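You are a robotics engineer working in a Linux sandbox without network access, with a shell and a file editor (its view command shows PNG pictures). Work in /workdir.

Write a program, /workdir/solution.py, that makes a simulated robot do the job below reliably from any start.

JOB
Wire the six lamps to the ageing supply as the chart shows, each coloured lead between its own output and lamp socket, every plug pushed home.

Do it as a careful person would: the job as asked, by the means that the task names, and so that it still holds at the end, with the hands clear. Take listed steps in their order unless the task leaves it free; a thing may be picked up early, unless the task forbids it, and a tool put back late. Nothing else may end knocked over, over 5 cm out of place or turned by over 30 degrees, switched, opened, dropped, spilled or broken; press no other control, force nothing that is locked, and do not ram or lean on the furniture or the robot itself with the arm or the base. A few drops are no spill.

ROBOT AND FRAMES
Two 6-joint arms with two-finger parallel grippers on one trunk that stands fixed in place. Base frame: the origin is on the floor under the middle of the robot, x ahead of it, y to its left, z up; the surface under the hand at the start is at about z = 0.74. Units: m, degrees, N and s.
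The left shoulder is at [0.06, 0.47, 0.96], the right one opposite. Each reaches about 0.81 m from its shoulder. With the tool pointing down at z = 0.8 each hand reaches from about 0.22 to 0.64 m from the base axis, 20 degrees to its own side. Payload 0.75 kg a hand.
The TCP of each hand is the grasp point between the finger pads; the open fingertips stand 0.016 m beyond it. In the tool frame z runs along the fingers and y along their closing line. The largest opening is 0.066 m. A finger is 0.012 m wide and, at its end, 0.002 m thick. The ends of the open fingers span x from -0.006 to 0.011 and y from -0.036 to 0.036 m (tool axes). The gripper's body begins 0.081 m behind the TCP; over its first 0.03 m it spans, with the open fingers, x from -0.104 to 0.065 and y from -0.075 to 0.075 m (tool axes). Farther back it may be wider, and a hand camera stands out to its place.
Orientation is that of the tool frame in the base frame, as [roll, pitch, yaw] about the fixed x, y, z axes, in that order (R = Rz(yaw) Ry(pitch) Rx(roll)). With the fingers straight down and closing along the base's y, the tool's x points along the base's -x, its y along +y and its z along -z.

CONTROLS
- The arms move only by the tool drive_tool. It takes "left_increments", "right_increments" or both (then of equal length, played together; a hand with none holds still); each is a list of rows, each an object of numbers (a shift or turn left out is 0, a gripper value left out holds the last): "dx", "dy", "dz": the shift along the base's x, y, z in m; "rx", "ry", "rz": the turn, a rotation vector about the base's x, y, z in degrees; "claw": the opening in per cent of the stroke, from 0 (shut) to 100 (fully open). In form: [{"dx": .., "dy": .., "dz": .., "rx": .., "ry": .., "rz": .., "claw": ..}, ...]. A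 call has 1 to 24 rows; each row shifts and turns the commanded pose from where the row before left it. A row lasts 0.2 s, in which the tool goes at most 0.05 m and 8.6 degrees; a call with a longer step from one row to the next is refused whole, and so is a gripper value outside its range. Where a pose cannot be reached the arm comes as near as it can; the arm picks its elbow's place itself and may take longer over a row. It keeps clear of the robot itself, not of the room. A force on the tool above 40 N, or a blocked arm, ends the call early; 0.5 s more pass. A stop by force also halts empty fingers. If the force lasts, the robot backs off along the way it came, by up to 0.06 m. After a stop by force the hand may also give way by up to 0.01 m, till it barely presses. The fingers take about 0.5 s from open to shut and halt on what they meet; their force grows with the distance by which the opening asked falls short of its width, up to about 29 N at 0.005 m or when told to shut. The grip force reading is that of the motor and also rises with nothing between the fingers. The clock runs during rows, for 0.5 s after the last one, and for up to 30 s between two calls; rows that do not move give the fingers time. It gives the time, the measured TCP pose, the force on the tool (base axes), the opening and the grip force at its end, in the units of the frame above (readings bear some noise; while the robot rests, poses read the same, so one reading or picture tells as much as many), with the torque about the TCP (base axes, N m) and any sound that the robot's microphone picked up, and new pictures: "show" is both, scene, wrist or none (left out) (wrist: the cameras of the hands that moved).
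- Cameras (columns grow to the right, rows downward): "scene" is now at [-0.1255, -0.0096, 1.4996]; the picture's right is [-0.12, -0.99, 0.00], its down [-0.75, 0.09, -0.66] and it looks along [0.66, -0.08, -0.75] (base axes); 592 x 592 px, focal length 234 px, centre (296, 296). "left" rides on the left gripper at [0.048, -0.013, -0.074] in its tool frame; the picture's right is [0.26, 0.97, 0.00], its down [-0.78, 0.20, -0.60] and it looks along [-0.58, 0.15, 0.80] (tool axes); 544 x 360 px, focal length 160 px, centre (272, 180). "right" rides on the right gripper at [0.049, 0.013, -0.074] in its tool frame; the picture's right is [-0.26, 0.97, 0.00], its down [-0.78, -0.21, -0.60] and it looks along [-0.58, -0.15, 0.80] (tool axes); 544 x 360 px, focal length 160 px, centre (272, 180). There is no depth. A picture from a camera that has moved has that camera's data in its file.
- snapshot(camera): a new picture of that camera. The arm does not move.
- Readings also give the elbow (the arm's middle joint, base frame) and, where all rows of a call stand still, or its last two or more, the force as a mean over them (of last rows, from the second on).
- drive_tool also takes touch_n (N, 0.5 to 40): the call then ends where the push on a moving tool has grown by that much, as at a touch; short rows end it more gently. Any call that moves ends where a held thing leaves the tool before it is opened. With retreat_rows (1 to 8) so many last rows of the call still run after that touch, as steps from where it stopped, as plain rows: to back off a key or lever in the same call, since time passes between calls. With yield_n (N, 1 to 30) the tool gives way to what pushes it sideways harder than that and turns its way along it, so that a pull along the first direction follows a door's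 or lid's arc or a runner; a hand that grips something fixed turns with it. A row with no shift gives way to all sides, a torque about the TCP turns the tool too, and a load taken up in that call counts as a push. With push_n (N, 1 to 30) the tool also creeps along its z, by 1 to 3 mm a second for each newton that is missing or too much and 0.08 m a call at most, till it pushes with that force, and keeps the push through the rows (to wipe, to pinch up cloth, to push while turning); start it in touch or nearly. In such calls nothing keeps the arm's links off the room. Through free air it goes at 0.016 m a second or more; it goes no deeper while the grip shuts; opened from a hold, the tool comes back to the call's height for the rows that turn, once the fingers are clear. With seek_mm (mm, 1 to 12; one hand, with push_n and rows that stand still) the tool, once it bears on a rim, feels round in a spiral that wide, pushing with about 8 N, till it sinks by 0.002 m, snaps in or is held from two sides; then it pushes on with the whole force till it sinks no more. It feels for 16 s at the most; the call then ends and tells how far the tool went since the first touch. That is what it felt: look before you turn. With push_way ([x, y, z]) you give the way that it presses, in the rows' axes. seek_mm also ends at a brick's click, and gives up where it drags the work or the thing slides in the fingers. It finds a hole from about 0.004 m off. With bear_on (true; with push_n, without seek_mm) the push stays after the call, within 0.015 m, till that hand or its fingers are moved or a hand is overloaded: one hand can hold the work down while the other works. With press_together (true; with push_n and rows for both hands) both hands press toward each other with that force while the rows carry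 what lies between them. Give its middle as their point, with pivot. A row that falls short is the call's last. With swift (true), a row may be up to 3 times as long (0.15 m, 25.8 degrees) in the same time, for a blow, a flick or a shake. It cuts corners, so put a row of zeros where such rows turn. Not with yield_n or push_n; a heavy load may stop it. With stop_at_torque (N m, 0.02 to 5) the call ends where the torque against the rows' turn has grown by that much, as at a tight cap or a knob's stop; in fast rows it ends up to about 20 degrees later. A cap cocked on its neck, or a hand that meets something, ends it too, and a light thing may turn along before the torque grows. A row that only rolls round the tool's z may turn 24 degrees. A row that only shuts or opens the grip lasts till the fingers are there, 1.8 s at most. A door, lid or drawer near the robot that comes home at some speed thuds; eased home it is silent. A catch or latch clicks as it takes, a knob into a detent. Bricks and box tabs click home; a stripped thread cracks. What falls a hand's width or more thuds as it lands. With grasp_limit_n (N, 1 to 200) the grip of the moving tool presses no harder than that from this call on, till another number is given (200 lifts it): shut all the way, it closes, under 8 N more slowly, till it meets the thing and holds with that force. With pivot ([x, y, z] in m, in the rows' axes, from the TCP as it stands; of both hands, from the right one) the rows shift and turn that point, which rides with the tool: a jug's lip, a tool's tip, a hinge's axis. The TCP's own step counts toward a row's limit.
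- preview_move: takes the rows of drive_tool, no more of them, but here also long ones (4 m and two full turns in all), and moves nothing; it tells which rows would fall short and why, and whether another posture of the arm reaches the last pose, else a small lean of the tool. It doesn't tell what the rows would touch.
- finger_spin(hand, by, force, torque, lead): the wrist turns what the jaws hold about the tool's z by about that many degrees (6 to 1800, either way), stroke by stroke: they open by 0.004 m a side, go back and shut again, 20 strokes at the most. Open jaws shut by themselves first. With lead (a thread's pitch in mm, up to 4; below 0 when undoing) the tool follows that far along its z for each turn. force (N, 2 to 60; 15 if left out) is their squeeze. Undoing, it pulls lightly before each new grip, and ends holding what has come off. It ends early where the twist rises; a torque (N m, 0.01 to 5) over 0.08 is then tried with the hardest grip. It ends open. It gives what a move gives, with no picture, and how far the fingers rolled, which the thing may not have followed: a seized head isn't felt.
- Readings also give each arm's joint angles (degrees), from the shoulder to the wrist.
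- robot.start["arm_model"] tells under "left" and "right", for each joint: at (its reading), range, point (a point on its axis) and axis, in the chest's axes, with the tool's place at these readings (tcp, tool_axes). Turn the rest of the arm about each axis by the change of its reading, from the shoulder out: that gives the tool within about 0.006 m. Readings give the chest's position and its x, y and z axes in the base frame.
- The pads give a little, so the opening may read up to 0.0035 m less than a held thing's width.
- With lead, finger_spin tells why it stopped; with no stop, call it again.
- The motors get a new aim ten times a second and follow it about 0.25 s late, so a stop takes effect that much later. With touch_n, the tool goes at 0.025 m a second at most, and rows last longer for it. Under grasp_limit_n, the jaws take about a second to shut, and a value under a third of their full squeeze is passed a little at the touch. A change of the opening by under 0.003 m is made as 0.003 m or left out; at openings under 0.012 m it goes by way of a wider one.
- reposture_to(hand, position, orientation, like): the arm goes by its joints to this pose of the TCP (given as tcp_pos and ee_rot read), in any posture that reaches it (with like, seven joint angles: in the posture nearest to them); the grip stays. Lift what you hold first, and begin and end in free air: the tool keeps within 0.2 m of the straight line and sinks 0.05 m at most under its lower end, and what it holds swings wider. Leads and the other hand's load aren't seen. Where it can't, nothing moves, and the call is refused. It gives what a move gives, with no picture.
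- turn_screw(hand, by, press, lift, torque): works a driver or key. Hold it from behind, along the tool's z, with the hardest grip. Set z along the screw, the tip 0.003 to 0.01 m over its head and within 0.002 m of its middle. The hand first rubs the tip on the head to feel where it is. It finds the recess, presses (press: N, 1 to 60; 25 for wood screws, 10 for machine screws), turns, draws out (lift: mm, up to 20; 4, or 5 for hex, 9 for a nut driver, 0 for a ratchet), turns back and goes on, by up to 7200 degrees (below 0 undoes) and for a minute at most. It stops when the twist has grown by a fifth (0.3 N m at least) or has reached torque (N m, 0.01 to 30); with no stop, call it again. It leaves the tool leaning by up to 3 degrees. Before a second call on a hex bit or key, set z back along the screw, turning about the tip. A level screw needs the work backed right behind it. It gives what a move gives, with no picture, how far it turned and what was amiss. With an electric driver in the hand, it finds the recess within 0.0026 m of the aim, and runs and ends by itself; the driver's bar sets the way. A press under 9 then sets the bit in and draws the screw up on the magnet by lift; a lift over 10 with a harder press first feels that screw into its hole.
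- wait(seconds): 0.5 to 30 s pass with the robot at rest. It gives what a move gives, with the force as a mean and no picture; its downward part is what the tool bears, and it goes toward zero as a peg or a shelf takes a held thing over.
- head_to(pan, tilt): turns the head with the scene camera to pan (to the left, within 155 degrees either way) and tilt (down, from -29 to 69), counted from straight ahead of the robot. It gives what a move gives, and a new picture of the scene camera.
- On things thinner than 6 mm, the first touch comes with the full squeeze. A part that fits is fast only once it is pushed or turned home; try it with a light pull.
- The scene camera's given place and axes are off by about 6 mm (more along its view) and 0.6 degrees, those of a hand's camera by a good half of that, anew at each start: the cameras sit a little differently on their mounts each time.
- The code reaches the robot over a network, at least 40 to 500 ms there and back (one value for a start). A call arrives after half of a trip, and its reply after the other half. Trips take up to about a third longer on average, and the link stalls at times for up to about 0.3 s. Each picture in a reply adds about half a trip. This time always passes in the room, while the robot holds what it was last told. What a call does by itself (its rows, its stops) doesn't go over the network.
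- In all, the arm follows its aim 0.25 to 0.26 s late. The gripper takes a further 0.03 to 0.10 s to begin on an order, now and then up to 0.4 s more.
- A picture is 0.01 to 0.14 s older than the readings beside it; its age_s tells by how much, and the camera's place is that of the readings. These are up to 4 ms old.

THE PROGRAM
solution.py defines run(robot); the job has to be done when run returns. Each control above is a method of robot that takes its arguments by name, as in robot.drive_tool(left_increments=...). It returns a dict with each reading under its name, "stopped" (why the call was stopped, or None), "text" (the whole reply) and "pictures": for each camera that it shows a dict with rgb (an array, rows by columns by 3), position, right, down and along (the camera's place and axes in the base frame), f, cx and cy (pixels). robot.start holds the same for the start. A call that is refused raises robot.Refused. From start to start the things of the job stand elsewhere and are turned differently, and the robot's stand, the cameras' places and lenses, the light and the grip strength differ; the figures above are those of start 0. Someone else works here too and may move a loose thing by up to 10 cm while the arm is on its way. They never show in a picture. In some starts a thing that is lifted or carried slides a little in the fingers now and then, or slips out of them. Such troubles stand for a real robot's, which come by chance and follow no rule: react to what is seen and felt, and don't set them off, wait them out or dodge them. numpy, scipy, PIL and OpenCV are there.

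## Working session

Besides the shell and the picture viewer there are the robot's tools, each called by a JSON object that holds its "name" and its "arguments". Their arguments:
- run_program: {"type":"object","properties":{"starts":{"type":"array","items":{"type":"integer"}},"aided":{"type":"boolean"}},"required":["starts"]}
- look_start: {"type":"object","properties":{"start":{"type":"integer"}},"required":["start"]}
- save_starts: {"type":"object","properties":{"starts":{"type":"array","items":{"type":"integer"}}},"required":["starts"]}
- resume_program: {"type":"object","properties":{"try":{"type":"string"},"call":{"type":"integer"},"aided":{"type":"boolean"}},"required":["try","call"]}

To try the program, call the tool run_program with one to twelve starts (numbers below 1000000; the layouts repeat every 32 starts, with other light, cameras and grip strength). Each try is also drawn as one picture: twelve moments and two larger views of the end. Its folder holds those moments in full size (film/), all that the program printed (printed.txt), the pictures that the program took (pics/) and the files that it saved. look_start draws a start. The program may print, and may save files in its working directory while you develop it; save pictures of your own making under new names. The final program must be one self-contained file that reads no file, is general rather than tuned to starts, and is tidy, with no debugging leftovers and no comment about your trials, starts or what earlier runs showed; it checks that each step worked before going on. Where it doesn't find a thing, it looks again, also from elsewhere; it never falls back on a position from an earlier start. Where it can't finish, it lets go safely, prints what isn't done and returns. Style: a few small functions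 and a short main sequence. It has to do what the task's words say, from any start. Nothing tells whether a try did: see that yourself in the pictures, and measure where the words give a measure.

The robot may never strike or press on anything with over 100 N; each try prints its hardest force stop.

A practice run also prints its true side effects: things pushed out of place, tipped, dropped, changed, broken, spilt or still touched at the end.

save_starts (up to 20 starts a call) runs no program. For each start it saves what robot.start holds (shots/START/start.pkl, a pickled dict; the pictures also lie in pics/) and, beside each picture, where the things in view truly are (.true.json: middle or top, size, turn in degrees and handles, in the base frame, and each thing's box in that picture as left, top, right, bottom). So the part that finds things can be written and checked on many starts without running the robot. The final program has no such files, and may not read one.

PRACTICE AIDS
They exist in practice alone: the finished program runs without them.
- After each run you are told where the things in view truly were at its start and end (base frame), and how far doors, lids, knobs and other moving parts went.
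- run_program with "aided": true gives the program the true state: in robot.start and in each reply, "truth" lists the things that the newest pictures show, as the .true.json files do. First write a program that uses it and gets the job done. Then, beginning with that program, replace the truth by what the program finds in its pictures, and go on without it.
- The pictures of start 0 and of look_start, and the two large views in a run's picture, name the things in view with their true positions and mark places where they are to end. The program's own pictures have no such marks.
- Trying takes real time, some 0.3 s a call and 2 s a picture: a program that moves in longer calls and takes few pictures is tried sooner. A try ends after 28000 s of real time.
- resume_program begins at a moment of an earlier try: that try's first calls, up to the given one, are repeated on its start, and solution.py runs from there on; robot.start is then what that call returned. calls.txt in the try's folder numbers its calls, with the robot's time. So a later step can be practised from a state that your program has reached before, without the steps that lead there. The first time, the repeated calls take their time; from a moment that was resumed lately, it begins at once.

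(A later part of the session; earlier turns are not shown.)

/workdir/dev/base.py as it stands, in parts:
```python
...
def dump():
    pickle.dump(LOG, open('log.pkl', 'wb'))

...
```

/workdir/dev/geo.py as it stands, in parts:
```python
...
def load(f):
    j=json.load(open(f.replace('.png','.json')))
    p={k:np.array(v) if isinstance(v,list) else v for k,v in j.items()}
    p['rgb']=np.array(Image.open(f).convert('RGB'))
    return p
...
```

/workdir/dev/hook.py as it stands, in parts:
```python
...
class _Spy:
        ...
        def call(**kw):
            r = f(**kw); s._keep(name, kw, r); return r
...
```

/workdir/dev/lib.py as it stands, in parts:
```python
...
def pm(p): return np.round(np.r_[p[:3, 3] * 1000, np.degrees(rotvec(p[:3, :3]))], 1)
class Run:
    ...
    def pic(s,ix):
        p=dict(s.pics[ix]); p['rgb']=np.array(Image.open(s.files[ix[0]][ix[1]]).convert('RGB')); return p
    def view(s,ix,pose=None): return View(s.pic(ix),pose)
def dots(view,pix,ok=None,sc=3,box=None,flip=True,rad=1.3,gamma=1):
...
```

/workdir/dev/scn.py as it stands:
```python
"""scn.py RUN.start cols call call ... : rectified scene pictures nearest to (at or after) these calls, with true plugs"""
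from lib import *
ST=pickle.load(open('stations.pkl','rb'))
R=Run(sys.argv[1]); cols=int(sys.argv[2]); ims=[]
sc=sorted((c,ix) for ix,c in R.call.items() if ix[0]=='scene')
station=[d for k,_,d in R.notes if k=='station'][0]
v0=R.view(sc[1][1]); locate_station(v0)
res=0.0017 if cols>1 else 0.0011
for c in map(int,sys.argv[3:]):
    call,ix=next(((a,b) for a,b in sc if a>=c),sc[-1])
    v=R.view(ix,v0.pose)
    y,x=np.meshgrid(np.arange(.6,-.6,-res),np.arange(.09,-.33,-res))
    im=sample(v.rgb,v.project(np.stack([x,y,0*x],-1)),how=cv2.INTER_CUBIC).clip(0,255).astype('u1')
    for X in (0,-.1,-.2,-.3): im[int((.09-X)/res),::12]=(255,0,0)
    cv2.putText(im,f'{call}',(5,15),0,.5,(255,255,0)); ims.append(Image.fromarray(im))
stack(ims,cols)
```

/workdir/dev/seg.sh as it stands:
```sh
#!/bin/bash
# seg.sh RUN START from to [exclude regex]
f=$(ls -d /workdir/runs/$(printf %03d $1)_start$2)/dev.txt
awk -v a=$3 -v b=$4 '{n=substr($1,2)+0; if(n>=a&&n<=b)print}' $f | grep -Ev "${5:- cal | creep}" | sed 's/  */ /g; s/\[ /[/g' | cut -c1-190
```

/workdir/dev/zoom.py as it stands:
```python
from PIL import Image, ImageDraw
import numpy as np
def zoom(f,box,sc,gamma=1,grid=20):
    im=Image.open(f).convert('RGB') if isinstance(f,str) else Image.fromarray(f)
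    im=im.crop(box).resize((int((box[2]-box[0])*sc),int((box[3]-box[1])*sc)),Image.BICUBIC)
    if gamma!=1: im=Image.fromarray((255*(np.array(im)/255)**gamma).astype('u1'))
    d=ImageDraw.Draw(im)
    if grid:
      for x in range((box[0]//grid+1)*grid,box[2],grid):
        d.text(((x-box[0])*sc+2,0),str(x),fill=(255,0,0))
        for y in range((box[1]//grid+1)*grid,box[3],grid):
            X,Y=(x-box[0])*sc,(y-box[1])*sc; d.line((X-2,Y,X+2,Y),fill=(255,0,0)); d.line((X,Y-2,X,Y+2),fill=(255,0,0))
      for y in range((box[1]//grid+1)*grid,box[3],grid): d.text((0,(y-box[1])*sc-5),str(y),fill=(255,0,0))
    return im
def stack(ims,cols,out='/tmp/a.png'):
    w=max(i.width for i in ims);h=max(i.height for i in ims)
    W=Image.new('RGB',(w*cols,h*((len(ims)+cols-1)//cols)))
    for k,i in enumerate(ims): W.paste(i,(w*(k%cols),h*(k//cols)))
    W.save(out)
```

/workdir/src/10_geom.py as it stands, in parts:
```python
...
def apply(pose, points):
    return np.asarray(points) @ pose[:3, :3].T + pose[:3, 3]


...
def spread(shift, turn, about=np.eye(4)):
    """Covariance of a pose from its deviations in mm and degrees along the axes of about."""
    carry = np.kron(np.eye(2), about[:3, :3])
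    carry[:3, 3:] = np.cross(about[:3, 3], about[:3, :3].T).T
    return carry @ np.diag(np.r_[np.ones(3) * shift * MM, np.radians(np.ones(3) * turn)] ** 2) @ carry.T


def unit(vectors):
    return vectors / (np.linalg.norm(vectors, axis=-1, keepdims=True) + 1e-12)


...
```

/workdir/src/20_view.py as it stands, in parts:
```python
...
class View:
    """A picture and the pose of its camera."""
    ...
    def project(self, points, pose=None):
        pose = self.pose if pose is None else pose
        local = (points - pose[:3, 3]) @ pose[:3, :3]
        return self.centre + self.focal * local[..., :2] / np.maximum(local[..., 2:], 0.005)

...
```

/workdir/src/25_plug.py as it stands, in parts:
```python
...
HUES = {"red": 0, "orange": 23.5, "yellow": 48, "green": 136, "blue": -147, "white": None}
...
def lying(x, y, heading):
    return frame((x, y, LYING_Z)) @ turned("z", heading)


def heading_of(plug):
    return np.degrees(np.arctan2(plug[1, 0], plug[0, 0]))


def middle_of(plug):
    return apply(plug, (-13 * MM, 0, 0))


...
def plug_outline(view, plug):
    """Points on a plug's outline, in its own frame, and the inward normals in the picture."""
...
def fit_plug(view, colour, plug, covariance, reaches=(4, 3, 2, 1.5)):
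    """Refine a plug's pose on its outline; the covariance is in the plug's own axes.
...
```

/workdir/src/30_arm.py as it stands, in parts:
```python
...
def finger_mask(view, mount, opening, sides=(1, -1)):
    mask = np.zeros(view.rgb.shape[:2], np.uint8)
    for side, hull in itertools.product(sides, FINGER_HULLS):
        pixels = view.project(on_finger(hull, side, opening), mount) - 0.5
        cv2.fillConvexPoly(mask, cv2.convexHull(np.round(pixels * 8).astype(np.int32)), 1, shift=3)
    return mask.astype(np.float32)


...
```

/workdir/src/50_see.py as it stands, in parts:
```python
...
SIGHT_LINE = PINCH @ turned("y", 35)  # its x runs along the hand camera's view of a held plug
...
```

View /tmp/a.png

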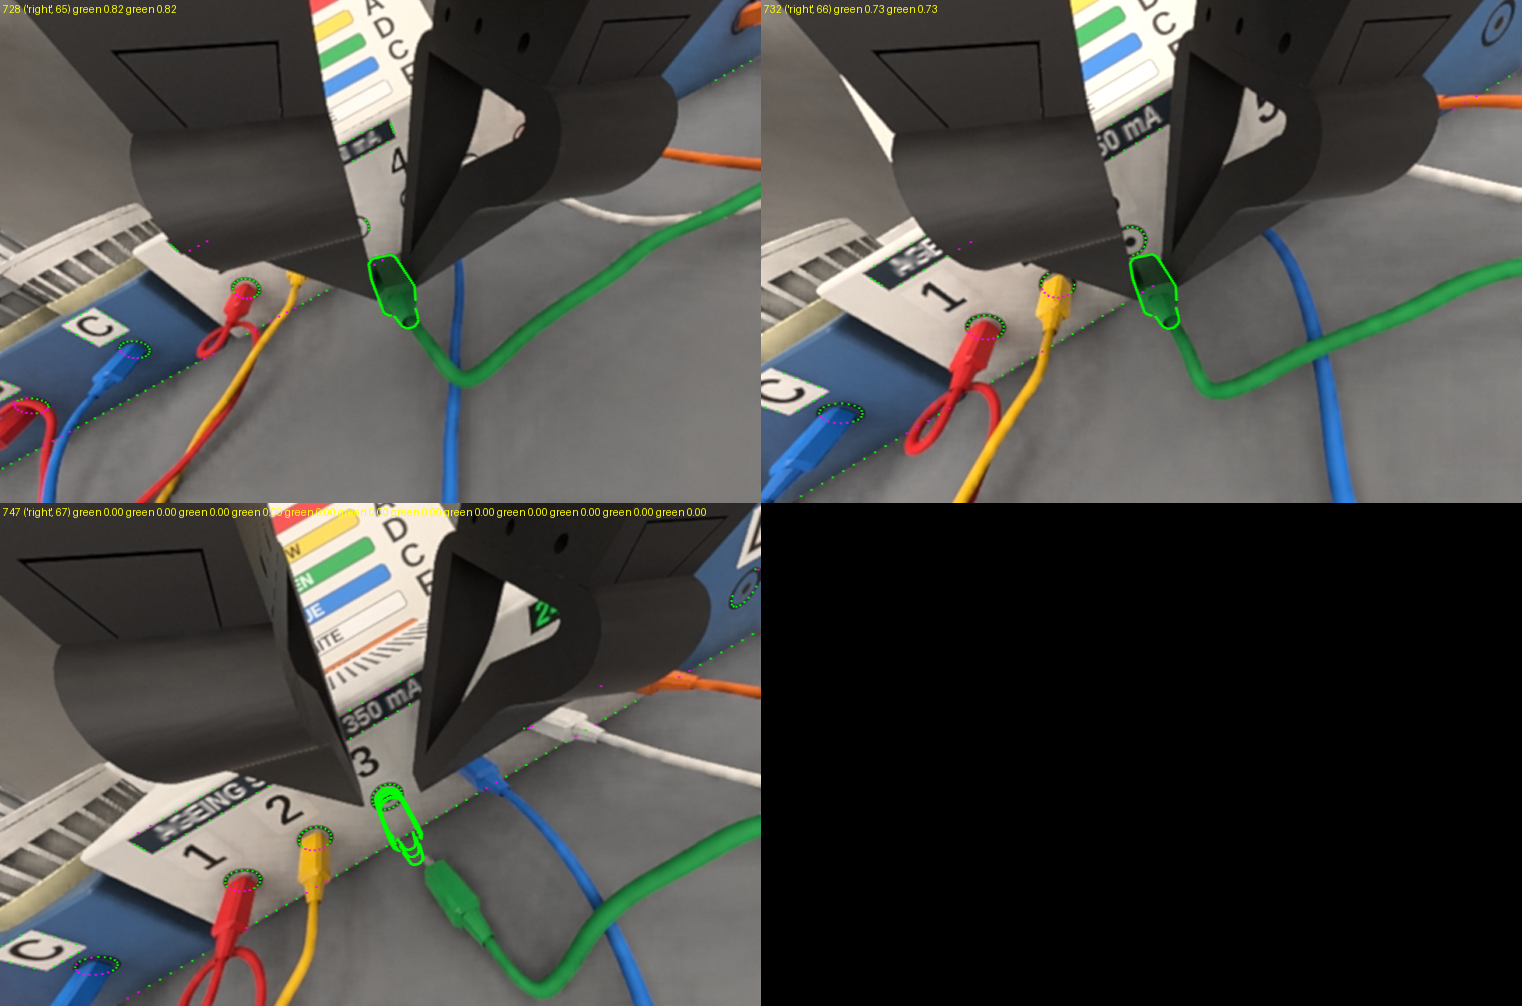

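```bash
cd /workdir/dev && cat > t22.py <<'EOF'
"""t22.py RUN.start from to : in-hand fits against the truth"""
from lib import *
TS=pickle.load(open('truest.pkl','rb'))
R=Run(sys.argv[1]); st=int(sys.argv[1].split('.')[1])%32; lo,hi=int(sys.argv[2]),int(sys.argv[3])
for k,ix,d in R.notes:
    if k=='held' and lo<=R.call[ix]<=hi:
        i=R.call[ix]; c=apply(d['plug'],(-.009,0,0))
        T=[t for t in R.log[i][2].get('truth') or [] if t['name']==d['colour']+' plug']
        if not T: continue
        t=min(T,key=lambda t:np.linalg.norm(np.array(t['centre'])-TS[st]-c))
        print(i,d['colour'],'believed',c*1000,'true-believed',(np.array(t['centre'])-TS[st]-c)*1000,'pitch %.0f true %.0f'%(np.degrees(np.arcsin(d['plug'][2,0])),t['tilt']-90),'yaw %.0f true %.0f'%(heading_of(d['plug']),(t['yaw']+90+90)%180-90),'sh %.2f'%d['share'],'w',d['opening']*1000)
EOF
python3 - <<'EOF'
import pickle,numpy as np
ST=pickle.load(open('stations.pkl','rb'))
TS={n:np.array([round((ST[n][0][0,3]+.01)/.05)*.05-.01,round(ST[n][0][1,3]/.05)*.05,.74]) for n in ST}
print({n:tuple(TS[n][:2].round(2)) for n in sorted(TS) if n<32}.__repr__().replace('np.float64',''))
pickle.dump(TS,open('truest.pkl','wb'))
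EOF
python3 t22.py 18.23 600 690; ./seg.sh 18 23 600 640 ' cal | creep'; python3 t22.py 18.29 465 615;  ./seg.sh 18 29 465 502 ' cal | creep'; python3 t22.py 18.30 345 490; ./seg.sh 18 30 345 376 ' cal | creep'
```

```text
{0: ((0.54), (-0.05)), 1: ((0.49), (0.0)), 2: ((0.54), (0.05)), 3: ((0.49), (0.0)), 4: ((0.54), (0.15)), 5: ((0.54), (0.05)), 6: ((0.49), (0.05)), 7: ((0.49), (0.0)), 8: ((0.54), (0.0)), 9: ((0.49), (0.0)), 10: ((0.49), (0.0)), 11: ((0.49), (0.0)), 12: ((0.49), (0.05)), 13: ((0.54), (-0.1)), 14: ((0.49), (0.0)), 15: ((0.49), (0.0)), 16: ((0.49), (-0.05)), 17: ((0.54), (0.0)), 18: ((0.54), (0.05)), 19: ((0.49), (-0.05)), 20: ((0.49), (0.0)), 21: ((0.49), (0.0)), 22: ((0.54), (0.05)), 23: ((0.49), (0.05)), 24: ((0.49), (0.0)), 25: ((0.54), (0.05)), 26: ((0.49), (0.0)), 27: ((0.49), (0.05)), 28: ((0.49), (-0.05)), 29: ((0.49), (0.05)), 30: ((0.49), (0.0)), 31: ((0.49), (0.0))}
613 green believed [-66.76  -1.83  45.79] true-believed [ 6.76 -2.17 -3.79] pitch 1 true 0 yaw -10 true -7 sh 0.66 w 12.0
615 green believed [ -89.36 -220.05   73.34] true-believed [ 6.36 -0.95 -4.34] pitch -2 true -1 yaw -1 true -46 sh 0.65 w 12.0
619 green believed [ -40.71 -224.67   40.57] true-believed [ 6.71 -0.33 -3.57] pitch -5 true 1 yaw 1 true 20 sh 0.80 w 12.0
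621 green believed [ -70.97 -223.12   40.67] true-believed [ 5.97 -0.88 -3.67] pitch -6 true 1 yaw 2 true 21 sh 0.80 w 11.799999999999999
625 green believed [ -40.98 -226.84   39.26] true-believed [ 6.98 -0.16 -3.26] pitch -1 true 7 yaw -1 true 79 sh 0.76 w 11.799999999999999
635 green believed [ -20.26 -226.26   37.31] true-believed [ 5.26  0.26 -2.31] pitch 10 true 17 yaw 0 true -85 sh 0.76 w 11.799999999999999
638 green believed [ -63.33 -230.99   38.56] true-believed [ 3.33 -0.01 -1.56] pitch 12 true 18 yaw 0 true -86 sh 0.80 w 11.799999999999999
642 green believed [ -41.4  -223.13   46.19] true-believed [ 3.4   0.13 -2.19] pitch 1 true 7 yaw 0 true -63 sh 0.71 w 11.799999999999999
653 green believed [ -17.71 -226.41   37.33] true-believed [ 1.71  0.41 -1.33] pitch 11 true 14 yaw 0 true -76 sh 0.74 w 11.799999999999999
656 green believed [ -67.16 -227.7    37.87] true-believed [ 3.16 -0.3  -1.87] pitch 9 true 15 yaw -0 true -76 sh 0.71 w 11.799999999999999
660 green believed [ -40.2  -225.24   40.57] true-believed [ 3.2   0.24 -2.57] pitch -1 true 5 yaw 0 true -59 sh 0.69 w 11.799999999999999
670 green believed [ -18.   -226.29   39.55] true-believed [ 2.    0.29 -2.55] pitch 6 true 8 yaw 0 true -67 sh 0.72 w 11.799999999999999
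673 green believed [ -68.27 -227.95   38.92] true-believed [ 3.27 -0.05 -2.92] pitch 3 true 9 yaw 0 true -71 sh 0.76 w 11.799999999999999
677 green believed [ -40.87 -225.87   40.31] true-believed [ 2.87 -0.13 -2.31] pitch -1 true 6 yaw -0 true -46 sh 0.78 w 11.799999999999999
688 green believed [ -17.6  -226.25   40.61] true-believed [ 2.6   0.25 -2.61] pitch 1 true 7 yaw -1 true -50 sh 0.74 w 11.799999999999999
[600] sight 0.79[-53.4 -2.6 5. -1.2 6. -21.6]
[600] pick right (15, 27, 10) True [-53.4 -2.6 5. -1.2 6. -21.6]
[603] sight 0.82[-54.3 -2.1 6.1 0.3 6.3 -22.3]
[605] sight 0.80[-54.9 -2. 6.4 2.1 8.5 -21.9]
[605] high True
[611] closed [-2.42 2.22 1.03] 0.012 [-6.3 -12.3 7.2]
[613] held [1.6 0.1 0. -0.3 -1.1 -2.7] 0.66 at [-57.9 -3.4 45.9 8.7 -1.6 -10.2]
[615] held [1.8 -0.4 -0.1 0.4 1.2 -3.6] 0.65 at [-80.4 -220.2 73. 2.2 2.3 -0.8]
[619] held [2.2 -0.2 -0.6 -0.7 6. -2.8] 0.8 at [-31.7 -224.5 39.8 -1.2 4.9 1.3]
[621] held [2.3 -0.1 -0.8 -1.3 7.6 -2.4] 0.8 at [-62. -222.9 39.7 -1.7 6.4 1.8]
[625] held [2.4 -0.5 -0.8 -1.6 8.6 -3.6] 0.76 at [-32. -227. 39.1 -0.3 1.3 -1. ]
[632] push 3 [-12.9 -226. 36.5 -0.6 2.2 -1.4] [-19.4 -10.8 7.1] 
[633] push 6 [-12.3 -226.4 35.2 -0.8 2.1 -1.4] [-21.6 -8.8 6.9] 
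[634] push 9 [-12. -226.4 35. -0.8 2.1 -1.2] [-25.3 -6.6 5.6] 
[635] held [3.7 -0.6 2.7 -2.3 -3.8 -2.4] 0.76 at [-11.4 -226.3 38.9 -1.3 -10.3 -0.1]
[635] touch [-1.57 -226.25 40.71] [1. -0. -0.34]
[638] held [5.1 -0.6 2.1 -2.1 -4.6 -2.1] 0.8 at [-54.5 -231. 40.4 -1.3 -12.1 -0.1]
482 orange believed [ -41.46 -146.03   57.27] true-believed [ 31.46  21.03 -18.27] pitch -7 true 2 yaw 19 true -61 sh 0.73 w 12.0
484 orange believed [ -87.88 -318.     68.39] true-believed [ 77.88 193.   -29.39] pitch 2 true 2 yaw -0 true -61 sh 0.79 w 11.799999999999999
488 orange believed [ -40.17 -318.37   39.19] true-believed [ 30.17 193.37  -0.19] pitch 0 true 2 yaw 1 true -60 sh 0.73 w 11.799999999999999
499 orange believed [ -18.13 -320.17   36.1 ] true-believed [  8.13 195.17   2.9 ] pitch 16 true 2 yaw 3 true -60 sh 0.84 w 12.0
502 orange believed [ -60.63 -322.48   42.55] true-believed [ 50.63 197.48  -3.55] pitch 17 true 2 yaw 4 true -59 sh 0.84 w 12.0
506 orange believed [ -38.96 -318.85   43.53] true-believed [ 28.96 193.85  -4.53] pitch 1 true 2 yaw 0 true -59 sh 0.82 w 12.0
517 orange believed [ -17.28 -320.53   40.33] true-believed [  7.28 195.53  -1.33] pitch 3 true 2 yaw 1 true -58 sh 0.76 w 11.799999999999999
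520 orange believed [ -66.82 -321.06   42.77] true-believed [ 56.82 196.06  -3.77] pitch 1 true 2 yaw 0 true -58 sh 0.70 w 11.799999999999999
524 orange believed [ -39.46 -319.62   39.73] true-believed [ 29.46 194.62  -0.73] pitch 0 true 2 yaw 0 true -58 sh 0.75 w 11.799999999999999
535 orange believed [ -18.3  -320.02   38.3 ] true-believed [  8.3  195.02   0.7 ] pitch 9 true 2 yaw 0 true -57 sh 0.81 w 11.799999999999999
538 orange believed [ -67.21 -320.22   38.45] true-believed [ 57.21 195.22   0.55] pitch 9 true 2 yaw 0 true -57 sh 0.81 w 11.799999999999999
542 orange believed [ -40.48 -320.29   41.09] true-believed [ 30.48 195.29  -2.09] pitch -1 true 2 yaw -0 true -57 sh 0.73 w 11.799999999999999
553 orange believed [ -17.15 -320.09   40.63] true-believed [  7.15 195.09  -1.63] pitch 3 true 2 yaw 0 true -56 sh 0.75 w 11.799999999999999
556 orange believed [ -65.84 -320.75   44.  ] true-believed [ 55.84 195.75  -5.  ] pitch 0 true 2 yaw -0 true -56 sh 0.78 w 11.799999999999999
560 orange believed [ -40.06 -320.95   36.51] true-believed [ 30.06 195.95   2.49] pitch 3 true 2 yaw 1 true -56 sh 0.79 w 11.799999999999999
570 orange believed [ -19.52 -320.18   39.7 ] true-believed [  9.52 195.18   0.3 ] pitch 5 true 2 yaw 2 true -56 sh 0.82 w 12.0
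593 orange believed [ -79.83 -292.56   55.46] true-believed [ 69.83 167.56 -15.46] pitch -9 true 2 yaw -14 true -55 sh 0.81 w 12.0
595 orange believed [ -85.93 -315.03   65.13] true-believed [ 75.93 190.03 -25.13] pitch 0 true 2 yaw 0 true -54 sh 0.87 w 12.0
599 orange believed [ -41.74 -320.24   40.53] true-believed [ 31.74 195.24  -0.53] pitch 1 true 2 yaw 1 true -54 sh 0.81 w 11.799999999999999
609 orange believed [ -20.8  -320.16   39.07] true-believed [ 10.8  195.16   0.93] pitch 2 true 2 yaw 2 true -54 sh 0.80 w 11.799999999999999
612 orange believed [ -67.02 -322.17   41.44] true-believed [ 57.02 197.17  -1.44] pitch 3 true 2 yaw 1 true -54 sh 0.78 w 11.799999999999999
[466] sweep right 0.1 [-53.6 -144.7 6.4 0.3 -1.6 168.3]
[466] pick right (210, 34, 0) False [-53.6 -144.7 6.4 0.3 -1.6 168.3]
[469] sight 0.95[-30.8 -148.3 7. -1.3 8.1 -10. ]
[469] pick right (30, 34, 0) True [-30.8 -148.3 7. -1.3 8.1 -10. ]
[472] sight 0.94[-31.6 -148.3 7.6 -1.1 8.9 -9.4]
[474] sight 0.95[-33.2 -148.1 8.4 -0.5 10.4 -8.7]
[474] high False
[480] closed [0.97 2.16 0.99] 0.012 [-2.6 -4.9 2.9]
[482] held [2. 1.5 -1. 0.5 13.3 -1.6] 0.73 at [-33. -143.1 56.2 -0.7 6.6 18.8]
[484] held [1.9 1. -0.9 0.2 12.4 -2.4] 0.79 at [-78.9 -318. 68.6 -10.1 -1.5 -0.4]
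[488] held [2.1 0.9 -0.6 -0.8 11.7 -1.8] 0.73 at [-31.2 -318.2 39.3 -11. -0.5 0.9]
[495] push 3 [-12.6 -319.4 36.4 -11.1 0.6 0.6] [-25.6 -10.5 12.1] 
[496] push 3 [-12.2 -319.5 35.1 -11.1 0.7 0.4] [-27.9 -11.8 9.9] 
[497] push 6 [-11.8 -319.6 34.5 -11. 0.8 0.4] [-27.4 -5.8 9.1] 
[498] push 9 [-11. -319.7 32.7 -11. 0.9 0.5] [-32.1 -10.2 9.5] 
[499] held [4.5 -0. 4.6 -0.5 -5.1 -2.4] 0.84 at [-9.5 -319.7 38.5 -10.2 -15.9 1.4]
[499] touch [0.14 -319.26 41.24] [1. -0. -0.22]
[502] held [4.4 -0.1 4.7 -0.6 -4.9 -2.3] 0.84 at [-52. -321.9 45.1 -10.7 -16.8 2.1]
358 orange believed [ -76.65 -285.46   57.29] true-believed [ 1.65  3.46 -1.29] pitch -3 true 0 yaw 82 true 85 sh 0.88 w 11.9
365 orange believed [ -40.17 -124.67   39.49] true-believed [ 4.17 -0.33 -2.49] pitch 1 true 4 yaw 0 true -75 sh 0.85 w 11.9
374 orange believed [ -18.51 -124.12   40.5 ] true-believed [ 3.51 -0.88 -2.5 ] pitch 3 true 6 yaw 0 true -79 sh 0.83 w 11.9
377 orange believed [ -69.94 -125.12   36.97] true-believed [ 3.94 -0.88 -1.97] pitch 3 true 6 yaw 0 true -79 sh 0.77 w 11.9
381 orange believed [ -40.62 -125.28   40.2 ] true-believed [ 4.62 -0.72 -2.2 ] pitch -0 true 3 yaw -0 true -67 sh 0.87 w 11.9
393 orange believed [ -18.02 -123.86   41.04] true-believed [ 4.02 -1.14 -2.04] pitch 2 true 5 yaw -1 true -80 sh 0.85 w 11.9
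396 orange believed [ -68.24 -125.53   41.85] true-believed [ 5.24 -1.47 -2.85] pitch 0 true 6 yaw -2 true -83 sh 0.75 w 11.9
400 orange believed [ -39.66 -124.45   39.92] true-believed [ 4.66 -0.55 -2.92] pitch 1 true 5 yaw 1 true -75 sh 0.82 w 11.9
411 orange believed [ -19.76 -124.58   40.33] true-believed [ 4.76 -0.42 -2.33] pitch 5 true 8 yaw 1 true -81 sh 0.72 w 11.9
414 orange believed [ -65.6  -127.67   40.18] true-believed [ 3.6  -0.33 -2.18] pitch 2 true 9 yaw -1 true -82 sh 0.71 w 11.9
418 orange believed [ -42.07 -124.68   40.19] true-believed [ 4.07 -0.32 -2.19] pitch 3 true 6 yaw 1 true -68 sh 0.73 w 11.9
428 orange believed [ -18.36 -125.19   40.49] true-believed [ 3.36 -0.81 -2.49] pitch 4 true 6 yaw 1 true -74 sh 0.76 w 11.9
431 orange believed [ -68.12 -126.64   40.05] true-believed [ 4.12 -0.36 -2.05] pitch -1 true 7 yaw 1 true -74 sh 0.77 w 11.9
435 orange believed [ -41.98 -123.71   40.67] true-believed [ 3.98 -0.29 -2.67] pitch 2 true 7 yaw 0 true -67 sh 0.76 w 11.9
445 orange believed [ -19.45 -124.83   40.21] true-believed [ 4.45 -0.17 -2.21] pitch 4 true 7 yaw 1 true -70 sh 0.76 w 11.9
468 orange believed [ -62.65 -127.96   51.89] true-believed [ 2.65  0.96 -1.89] pitch -4 true -1 yaw 36 true -12 sh 0.75 w 11.9
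474 orange believed [ -40.22 -123.51   40.36] true-believed [-161.78   21.51  -33.36] pitch 1 true 0 yaw -0 true 81 sh 0.74 w 12.200000000000001
485 orange believed [ -19.97 -124.22   40.21] true-believed [ 3.97 -0.78 -3.21] pitch 5 true 9 yaw -0 true 81 sh 0.74 w 11.9
488 orange believed [ -66.98 -128.02   38.42] true-believed [-135.02   27.02  -31.42] pitch 9 true 0 yaw 0 true 74 sh 0.71 w 11.9
[345] found orange 1.01[-72 -277 90] 0.99[-76 -146 45] 0.47[-258 -307 -142] 0.46[-254 -343 157]
[345] pick right (0, 27, -10) True [-72. -277. 6.5 0. 0. 90. ]
[348] sight 0.94[-72.9 -273.8 8.8 14.2 17.8 81.7]
[350] sight 0.93[-73. -275.3 10.2 16. 21.3 80. ]
[350] high False
[356] closed [2.71 1.08 1.19] 0.0119 [-6.7 -1.9 4.7]
[358] held [0.5 0.6 -1.1 -0.7 2.7 -0.9] 0.88 at [-75.4 -276.6 56.9 -10.3 -5. 82.2]
[361] held [0.5 0.7 -1.3 -0.5 3.8 -0.4] 0.83 at [-80.7 -128.6 57.9 -1.9 1.7 0.4]
[365] held [0.5 0.9 -1.1 -0.9 2.7 -0.1] 0.85 at [-31.2 -124.7 39.7 -0.7 -1.4 0.1]
[370] push 3 [-11.8 -124.3 40.2 -0.6 -1.3 0.5] [-11.5 -8.4 2.5] 
[371] push 3 [-10.8 -124. 40.1 -0.4 -1.2 0.2] [-15.2 -10.4 5.8] 
[372] push 6 [-10. -124. 40.2 -0.6 -1.4 -0.1] [-17.9 -11.3 6.7] 
[373] push 9 [-9.5 -123.8 40.2 -0.8 -1.4 0.1] [-20.6 -8.2 8.2] 
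[374] held [0.6 0.8 -0.6 -0.7 0.8 -0.2] 0.83 at [-9.5 -124.1 41. -0.6 -3.4 0. ]
[374] touch [0.46 -124.12 41.63] [1. -0. -0.42]
```

```bash
cd /workdir/dev && cat > t23.py <<'EOF'
"""t23.py RUN : error of the held plug on its first approach"""
from lib import *
TS=pickle.load(open('truest.pkl','rb')); rows=[]
for d in sorted(glob.glob(f'/workdir/runs/{int(sys.argv[1]):03d}_start*')):
    st=int(d.split('start')[-1]); R=Run(f'{sys.argv[1]}.{st}'); last=-99
    for k,ix,d in R.notes:
        if k!='held': continue
        i=R.call[ix]; c=apply(d['plug'],(-.0095,0,0))
        if not(-.047<c[0]<-.035 and abs(c[2]-.04)<.006): continue
        first=i-last>25; last=i
        T=[t for t in R.log[i][2].get('truth') or [] if t['name']==d['colour']+' plug']
        if not T or not first: continue
        t=min(T,key=lambda t:np.linalg.norm(np.array(t['centre'])-TS[st%32]-c)); e=(np.array(t['centre'])-TS[st%32]-c)*1000
        if np.linalg.norm(e)>14: continue
        dp=t['tilt']-90-np.degrees(np.arcsin(d['plug'][2,0])); tipz=e[2]+19.5*np.radians(dp)
        rows.append((d['colour'],st,i,*e,dp,tipz,tipz+.38*e[0]))
for c in HUES:
    a=np.array([r[3:] for r in rows if r[0]==c])
    if len(a): print(c,len(a),'mean',a.mean(0),'sd',a.std(0),'x:',np.round(a[:,0],1))
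a=np.array([r[3:] for r in rows]); print('all (x,y,z,pitch,tipz,tipz off ray)',a.mean(0),a.std(0))
EOF
python3 t23.py 18
```

```text
red 12 mean [ 2.41  0.41 -1.18  1.13 -0.79  0.12] sd [1.14 0.52 0.87 1.82 0.46 0.47] x: [3.2 1.1 2.1 5.6 1.4 1.7 1.9 2.7 2.9 1.6 2.6 2.3]
orange 7 mean [ 3.18 -0.31 -1.56  1.68 -0.99  0.22] sd [1.95 0.48 0.81 1.46 0.64 0.64] x: [2.1 2.  2.  7.3 3.  4.7 1.2]
yellow 12 mean [ 1.48  0.24 -0.43 -0.56 -0.61 -0.05] sd [0.61 0.34 0.44 0.98 0.43 0.41] x: [2.1 1.  1.7 1.  1.7 1.5 0.4 1.5 1.2 3.  1.5 1.3]
green 15 mean [ 1.22  0.06 -0.4  -0.31 -0.51 -0.04] sd [2.03 0.36 1.36 2.89 0.86 0.78] x: [-0.5 -0.4  0.3  2.6  1.   0.6 -0.7  0.1  7.2  3.7  2.4 -0.8  1.   0.8  0.9]
blue 12 mean [ 0.97 -0.04 -0.48 -1.22 -0.9  -0.53] sd [0.59 0.35 0.45 1.02 0.6  0.53] x: [-0.2  1.5  1.7  1.5  0.6  0.6  1.1  1.   0.5  1.7  0.2  1.3]
white 12 mean [ 2.73 -0.07 -1.59 -1.28 -2.03 -0.99] sd [0.95 0.46 0.94 2.05 0.86 0.69] x: [3.2 3.3 3.3 3.2 3.1 1.  1.8 3.9 0.9 3.3 3.3 2.3]
all (x,y,z,pitch,tipz,tipz off ray) [ 1.88  0.07 -0.87 -0.23 -0.95 -0.23] [1.54 0.47 1.04 2.17 0.85 0.73]
```

```bash
cd /workdir/dev && cat > t24.py <<'EOF'
"""collect bench and in-hand sightings with their truth"""
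from lib import *
import re
TS=pickle.load(open('truest.pkl','rb')); bench=[]; hand=[]
for run in sys.argv[1:]:
  for d in sorted(glob.glob(f'/workdir/runs/{int(run):03d}_start*')):
    st=int(d.split('start')[-1]); R=Run(f'{run}.{st}'); at={c:ix for ix,c in R.call.items()}
    cal={ix:d for k,ix,d in R.notes if k=='calibrate'}
    def truth(i,colour,c):
        T=[t for t in R.log[i][2].get('truth') or [] if t['name']==colour+' plug']
        if not T: return None
        t=min(T,key=lambda t:np.linalg.norm(np.array(t['centre'])-TS[st%32]-c))
        return (np.array(t['centre'])-TS[st%32],t['tilt']) if np.linalg.norm(np.array(t['centre'])-TS[st%32]-c)<.014 else None
    for l in open(d+'/dev.txt'):
        m=re.match(r'\[(\d+)\] high',l)
        if m:
            i=int(m[1]); ix=at[i]; f=max((d for k,j,d in R.notes if k=='fit' and j==ix),key=lambda d:d['share']-30*np.linalg.norm(d['plug'][:2,3]-cal[ix]['tool'][:2,3]))
            t=truth(i,f['colour'],apply(f['plug'],(-.0095,0,0)))
            if t: bench.append(dict(pic=R.pic(ix),pose=f['pose'],tool=cal[ix]['tool'],opening=cal[ix]['opening'],colour=f['colour'],plug=f['plug'],truth=t,id=(run,st,i),side=1 if ix[0]=='left' else -1))
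    last=-99
    for k,ix,f in R.notes:
        if k!='held': continue
        i=R.call[ix]; c=apply(f['plug'],(-.0095,0,0))
        if not(-.047<c[0]<-.035 and abs(c[2]-.04)<.006): continue
        first=i-last>25; last=i; t=truth(i,f['colour'],c)
        pose=[d for k,j,d in R.notes if k=='fit' and j==ix][0]['pose']
        if first and t: hand.append(dict(pic=R.pic(ix),pose=pose,tool=f['tool'],opening=f['opening'],colour=f['colour'],plug=f['plug'],truth=t,id=(run,st,i),side=1 if ix[0]=='left' else -1))
pickle.dump((bench,hand),open('/tmp/sight.pkl','wb')); print(len(bench),len(hand))
EOF
python3 t24.py 18
cat > t25.py <<'EOF'
from lib import *
import lib
bench,hand=pickle.load(open('/tmp/sight.pkl','rb'))
fe=find_edges
def test(cases,cov,bias,both):
    lib.find_edges=lambda im,px,n,reach,kind='rise': (lambda f,r:(f+bias*n,r))(*fe(im,px,n,reach,kind))
    out={c:[] for c in HUES}
    for c in cases:
        v=View(c['pic'],c['pose']); v.hidden=finger_mask(v,np.linalg.inv(c['tool'])@v.pose,c['opening'],(1,-1) if both else (-c['side'],))
        start=lying(*c['plug'][:2,3],heading_of(c['plug'])) if both else c['plug']
        p,s=fit_plug(v,c['colour'],start,cov)
        if both: p,s=fit_plug(v,c['colour'],lying(*p[:2,3],heading_of(p)),cov)
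        m=apply(p,(-.0095,0,0)); ray=unit(m-v.pose[:3,3]); e=(c['truth'][0]-m)*1000
        out[c['colour']].append((e@ray,np.linalg.norm(e-e@ray*ray),s))
    a=np.vstack(list(out.values()))
    print(f'bias {bias}',' '.join(f'{k[0]} {np.median(np.array(v)[:,0]):+.1f}/{np.std(np.array(v)[:,0]):.1f}' for k,v in out.items()),f'all {a[:,0].mean():+.2f}/{a[:,0].std():.2f} side {a[:,1].mean():.2f} share {a[:,2].mean():.2f}')
for sz in (1.5,.4,5):
    print('bench sz',sz)
    for b in (0,.2,.4): test(bench,spread((5,5,sz),(8,4,10)),b,True)
print('hand')
for b in (0,.2,.4): test(hand,spread((4,.5,1.5),(2,5,1.5),SIGHT_LINE),b,False)
EOF
python3 t25.py
```

```text
79 70
bench sz 1.5
bias 0 r +6.9/0.8 o +7.0/3.0 y +7.1/1.6 g +6.6/2.4 b +7.4/0.5 w +3.4/5.5 all +5.61/3.40 side 5.68 share 0.72
bias 0.2 r +6.0/0.7 o +6.2/3.2 y +6.3/1.6 g +5.9/2.1 b +6.5/0.5 w +1.9/5.1 all +4.75/3.20 side 5.60 share 0.72
bias 0.4 r +5.0/0.8 o +5.0/3.3 y +5.0/1.8 g +4.7/2.8 b +5.6/0.5 w +0.5/4.0 all +3.93/2.85 side 5.56 share 0.72
bench sz 0.4
bias 0 r +6.3/1.1 o +6.6/3.0 y +6.8/1.5 g +5.7/2.1 b +7.0/0.5 w +1.5/4.0 all +5.21/2.85 side 5.68 share 0.71
bias 0.2 r +5.8/1.0 o +6.1/3.0 y +6.5/1.6 g +5.6/2.0 b +6.5/0.5 w +1.1/4.0 all +4.82/2.75 side 5.59 share 0.72
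bias 0.4 r +5.2/1.0 o +5.7/3.0 y +5.7/1.7 g +5.2/2.1 b +6.1/0.5 w +0.6/3.8 all +4.35/2.68 side 5.53 share 0.72
bench sz 5
bias 0 r +7.8/0.8 o +7.7/3.2 y +7.7/1.8 g +7.3/4.1 b +8.0/0.5 w +3.6/10.0 all +5.88/5.48 side 5.63 share 0.73
bias 0.2 r +6.2/0.9 o +6.0/3.1 y +6.1/1.7 g +5.9/3.9 b +6.5/0.6 w +2.0/7.8 all +4.52/4.46 side 5.67 share 0.72
bias 0.4 r +4.2/1.0 o +4.5/3.4 y +4.3/1.7 g +4.4/4.2 b +4.9/0.6 w +0.1/8.2 all +2.80/4.78 side 5.66 share 0.72
hand
bias 0 r +2.1/1.0 o +1.5/0.8 y +1.5/0.6 g +0.9/1.5 b +1.2/0.8 w +3.2/0.8 all +1.79/1.27 side 0.56 share 0.81
bias 0.2 r +0.9/1.1 o +0.4/0.9 y +0.2/0.6 g -0.3/1.6 b -0.0/0.9 w +2.2/0.7 all +0.64/1.32 side 0.57 share 0.81
bias 0.4 r -0.3/1.2 o -0.6/1.0 y -1.1/0.6 g -1.5/1.8 b -1.3/0.9 w +1.2/0.9 all -0.50/1.46 side 0.58 share 0.81
```

```bash
cd /workdir/dev && sed -i "s/np.linalg.norm(d\['plug'\]\[:2,3\]-cal\[ix\]\['tool'\]\[:2,3\]))/max(0,np.linalg.norm(middle_of(d['plug'])[:2]-cal[ix]['tool'][:2,3])-.015))/" t24.py && python3 t24.py 18 && python3 t25.py | head -12
```

```text
79 70
bench sz 1.5
bias 0 r +2.2/0.7 o +2.2/1.2 y +1.4/0.8 g +0.8/1.3 b +1.5/0.8 w +2.7/2.5 all +1.56/1.49 side 0.92 share 0.88
bias 0.2 r +1.0/0.7 o +0.8/0.8 y -0.1/0.6 g -0.8/1.1 b -0.0/0.7 w +1.2/1.6 all +0.22/1.15 side 0.88 share 0.89
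bias 0.4 r -0.6/0.8 o -0.3/0.9 y -1.5/0.5 g -1.8/1.0 b -1.4/0.7 w -0.1/0.6 all -1.06/0.98 side 0.89 share 0.88
bench sz 0.4
bias 0 r +0.4/0.8 o +0.2/1.5 y +0.7/0.6 g -0.3/0.9 b +0.7/0.6 w +0.3/1.1 all +0.33/1.04 side 0.89 share 0.88
bias 0.2 r +0.4/0.6 o +0.3/1.3 y +0.4/0.4 g -0.2/0.9 b +0.6/0.6 w +0.3/0.9 all +0.19/0.88 side 0.87 share 0.89
bias 0.4 r +0.0/0.7 o +0.3/1.2 y -0.1/0.7 g -0.1/1.0 b +0.2/0.7 w +0.1/0.8 all +0.04/0.90 side 0.85 share 0.88
bench sz 5
bias 0 r +2.6/0.7 o +2.7/2.4 y +1.5/0.8 g +0.9/2.8 b +1.7/0.8 w +3.5/4.6 all +1.83/2.54 side 0.90 share 0.88
bias 0.2 r +1.0/0.9 o +0.9/2.2 y -0.4/0.8 g -0.9/2.7 b -0.3/0.7 w +1.7/4.7 all +0.02/2.55 side 0.90 share 0.89
bias 0.4 r -0.9/1.0 o -0.4/1.9 y -2.0/0.8 g -2.6/1.8 b -2.3/0.7 w -0.4/4.7 all -1.89/2.41 side 0.94 share 0.88
```

```bash
cd /workdir/dev && ./seg.sh 18 30 530 625 ' cal | creep| push'; ./seg.sh 18 30 20 40 ' cal | creep| push';  ./seg.sh 18 30 90 106 ' cal | creep| push'; python3 scn.py 18.30 2 20 85 150 340 490 535 565 620
```

```text
[537] seated 6 [-1. 0.1 0.4 -0.5 0.5 -0.8] 0.96
[537] ===== orange E 0 2
[539] found orange 0.87[-26 -123 30] 0.45[-41 -156 -97] 0.45[-151 -290 -97] 0.42[-146 -215 90]
[542] sweep left 0.1
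[546] sweep right 0.1 [-19.9 -124.3 5.2 0.6 1.9 20.6]
[546] pick right (-30, 34, 0) True [-19.9 -124.3 5.2 0.6 1.9 20.6]
[549] sight 0.95[-23.8 -121.9 7.4 -0.1 -0.4 27.2]
[551] sight 0.81[-25.1 -121.8 8.5 1. 0.9 25.6]
[551] high False
[557] closed [-0.49 0.24 -0.51] 0.0119 [-3.7 -3.6 3.8]
[559] held [-2.1 1.1 -3.1 -0.4 14.3 1.1] 0.29 at [-28.6 -129.7 35.5 -2.8 9.5 -1. ]
[559] lay down [-0.1 -0.34 -30. ] False
[565] ===== orange E 1 2
[567] found orange 0.79[-79 -355 -37] 0.77[-66 -351 -45] 0.43[-269 -276 -180] 0.42[-248 -331 -165]
[570] sweep left 0.1
[574] sweep right 0.1
[578] sweep left 0.3
[582] sweep right 0.3 [-81.4 -355.8 5.9 5.8 -2.8 -40. ]
[582] pick right (0, 27, 0) True [-81.4 -355.8 5.9 5.8 -2.8 -40. ]
[585] sight 0.94[-71. -347.1 6.3 2. 4.2 -42.2] 0.68[-82.2 -355.7 7.1 0.8 -1.6 -39.7]
[587] sight 0.78[-71.7 -347.2 6.7 0.8 7.1 -42.1]
[587] high True
[592] closed [-4.09 -2.42 -7.23] 0.0248 [-4.5 0.7 25.7]
[592] TROUBLE the fingers hold 25 mm
[594] ===== orange E 2 3
[596] found orange 0.77[-79 -355 -37] 0.75[-68 -349 -45] 0.51[-211 -271 150] 0.46[-269 -274 -180]
[596] pick right (0, 27, 0) True [-79.7 -355.9 6.5 0. 0. -37.5]
[599] sight 0.94[-83.3 -354.4 7.1 0.9 -2.6 -40. ] 0.81[-68.7 -347.7 4.8 1.5 2.1 -41.6]
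[601] sight 0.86[-83.3 -354.3 7.2 1.5 -2.1 -40.1] 0.77[-89.6 -328.8 7.3 -4.7 -11.1 140.2]
[601] high True
[606] closed [-3.57 -1.61 -6.43] 0.0228 [-6. -1.5 24.8]
[606] TROUBLE the fingers hold 23 mm
[608] ===== orange E 3 4
[610] found orange 0.77[-79 -355 -37] 0.76[-70 -347 -45] 0.48[-127 -308 7] 0.45[-267 -276 -180]
[613] tug right [-180. -316. 2.5 -0. -0. -173. ] (0, 21, 0) 0.09
[624] closed [1.46 0.16 -1.48] 0.0024 [-4.7 -3.1 6.4]
[624] tug by [-0.06 -0.02 0. ]
[22] ===== yellow 2 0 0
[24] found yellow 1.02[-69 364 105] 0.99[-21 378 105] 0.46[-6 384 82] 0.46[-58 139 -90]
[27] TROUBLE there is no room to grip the yellow cable
[27] ===== yellow 2 1 1
[29] found yellow 1.03[-69 364 105] 0.99[-21 378 105] 0.46[-6 384 82] 0.44[-58 139 -90]
[32] TROUBLE there is no room to grip the yellow cable
[32] ===== yellow 2 2 2
[34] found yellow 1.02[-69 364 105] 1.00[-17 378 97] 0.51[-35 380 127] 0.46[-58 139 -90]
[37] sweep left 0.1
[91] sweep right 0.1
[95] sweep left 0.3 [-19.6 371.3 6.7 1.2 1. 90.2]
[95] pick left (-30, 27, -20) True [-19.6 371.3 6.7 1.2 1. 90.2]
[98] sight 0.96[-21.8 370.5 7.5 -2.1 -1.6 90.8]
[100] sight 0.95[-22.1 370.1 7.8 -0.3 -0.8 91. ]
[100] high False
[105] closed [-4.5 0.99 -3.73] 0.0245 [-2.2 1.6 10.1]
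[105] TROUBLE the fingers hold 24 mm
```

View /tmp/a.png

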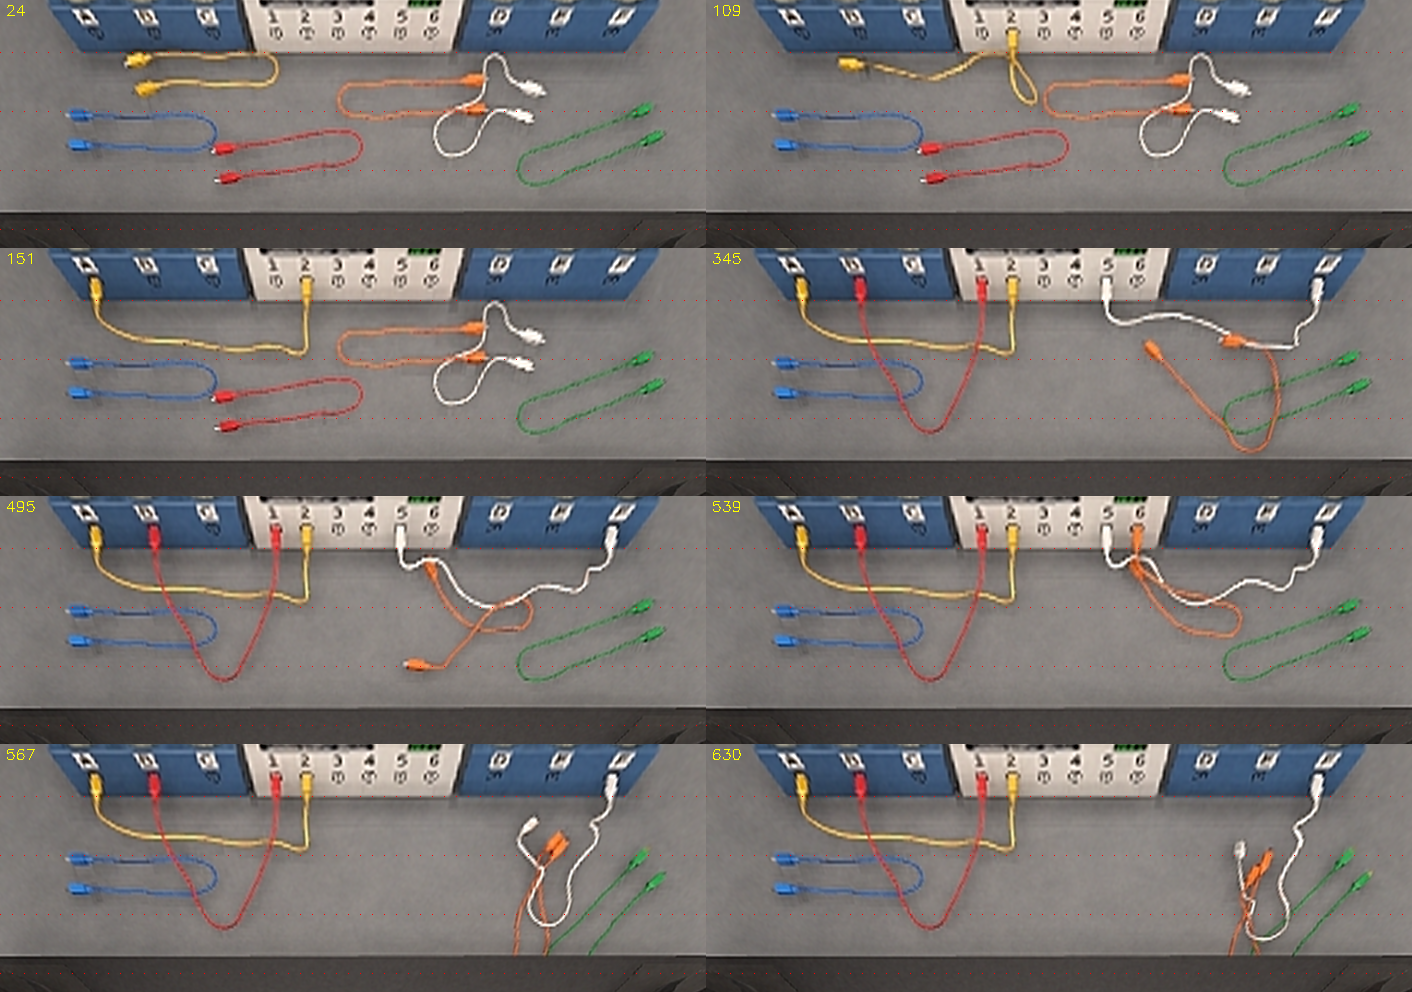

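```bash
cd /workdir/dev && cat > t26.py <<'EOF'
from lib import *
from PIL import ImageDraw
ims=[]
for run,calls in (('18.14',(157,159,601,608)),('18.23',(333,340)),('18.1',(391,657))):
    R=Run(run); at={c:ix for ix,c in R.call.items()}
    for c in calls:
        ix=at[c]; v=R.view(ix); F=[d for k,j,d in R.notes if k=='fit' and j==ix]; f=F[0]; v.pose=f['pose']
        p=v.project(apply(f['plug'],plug_outline(v,f['plug'])[0])); u,w=v.project(middle_of(f['start']))
        im=dots(v,p,None,sc=3,box=(u-62,w-62,u+62,w+62),rad=.8); ImageDraw.Draw(im).text((3,3),f"{run} {c} {f['share']:.2f} {pm(f['plug']).round()}",fill=(255,255,0)); ims.append(im)
stack(ims,4)
EOF
python3 t26.py
```

```text
(no output)
```

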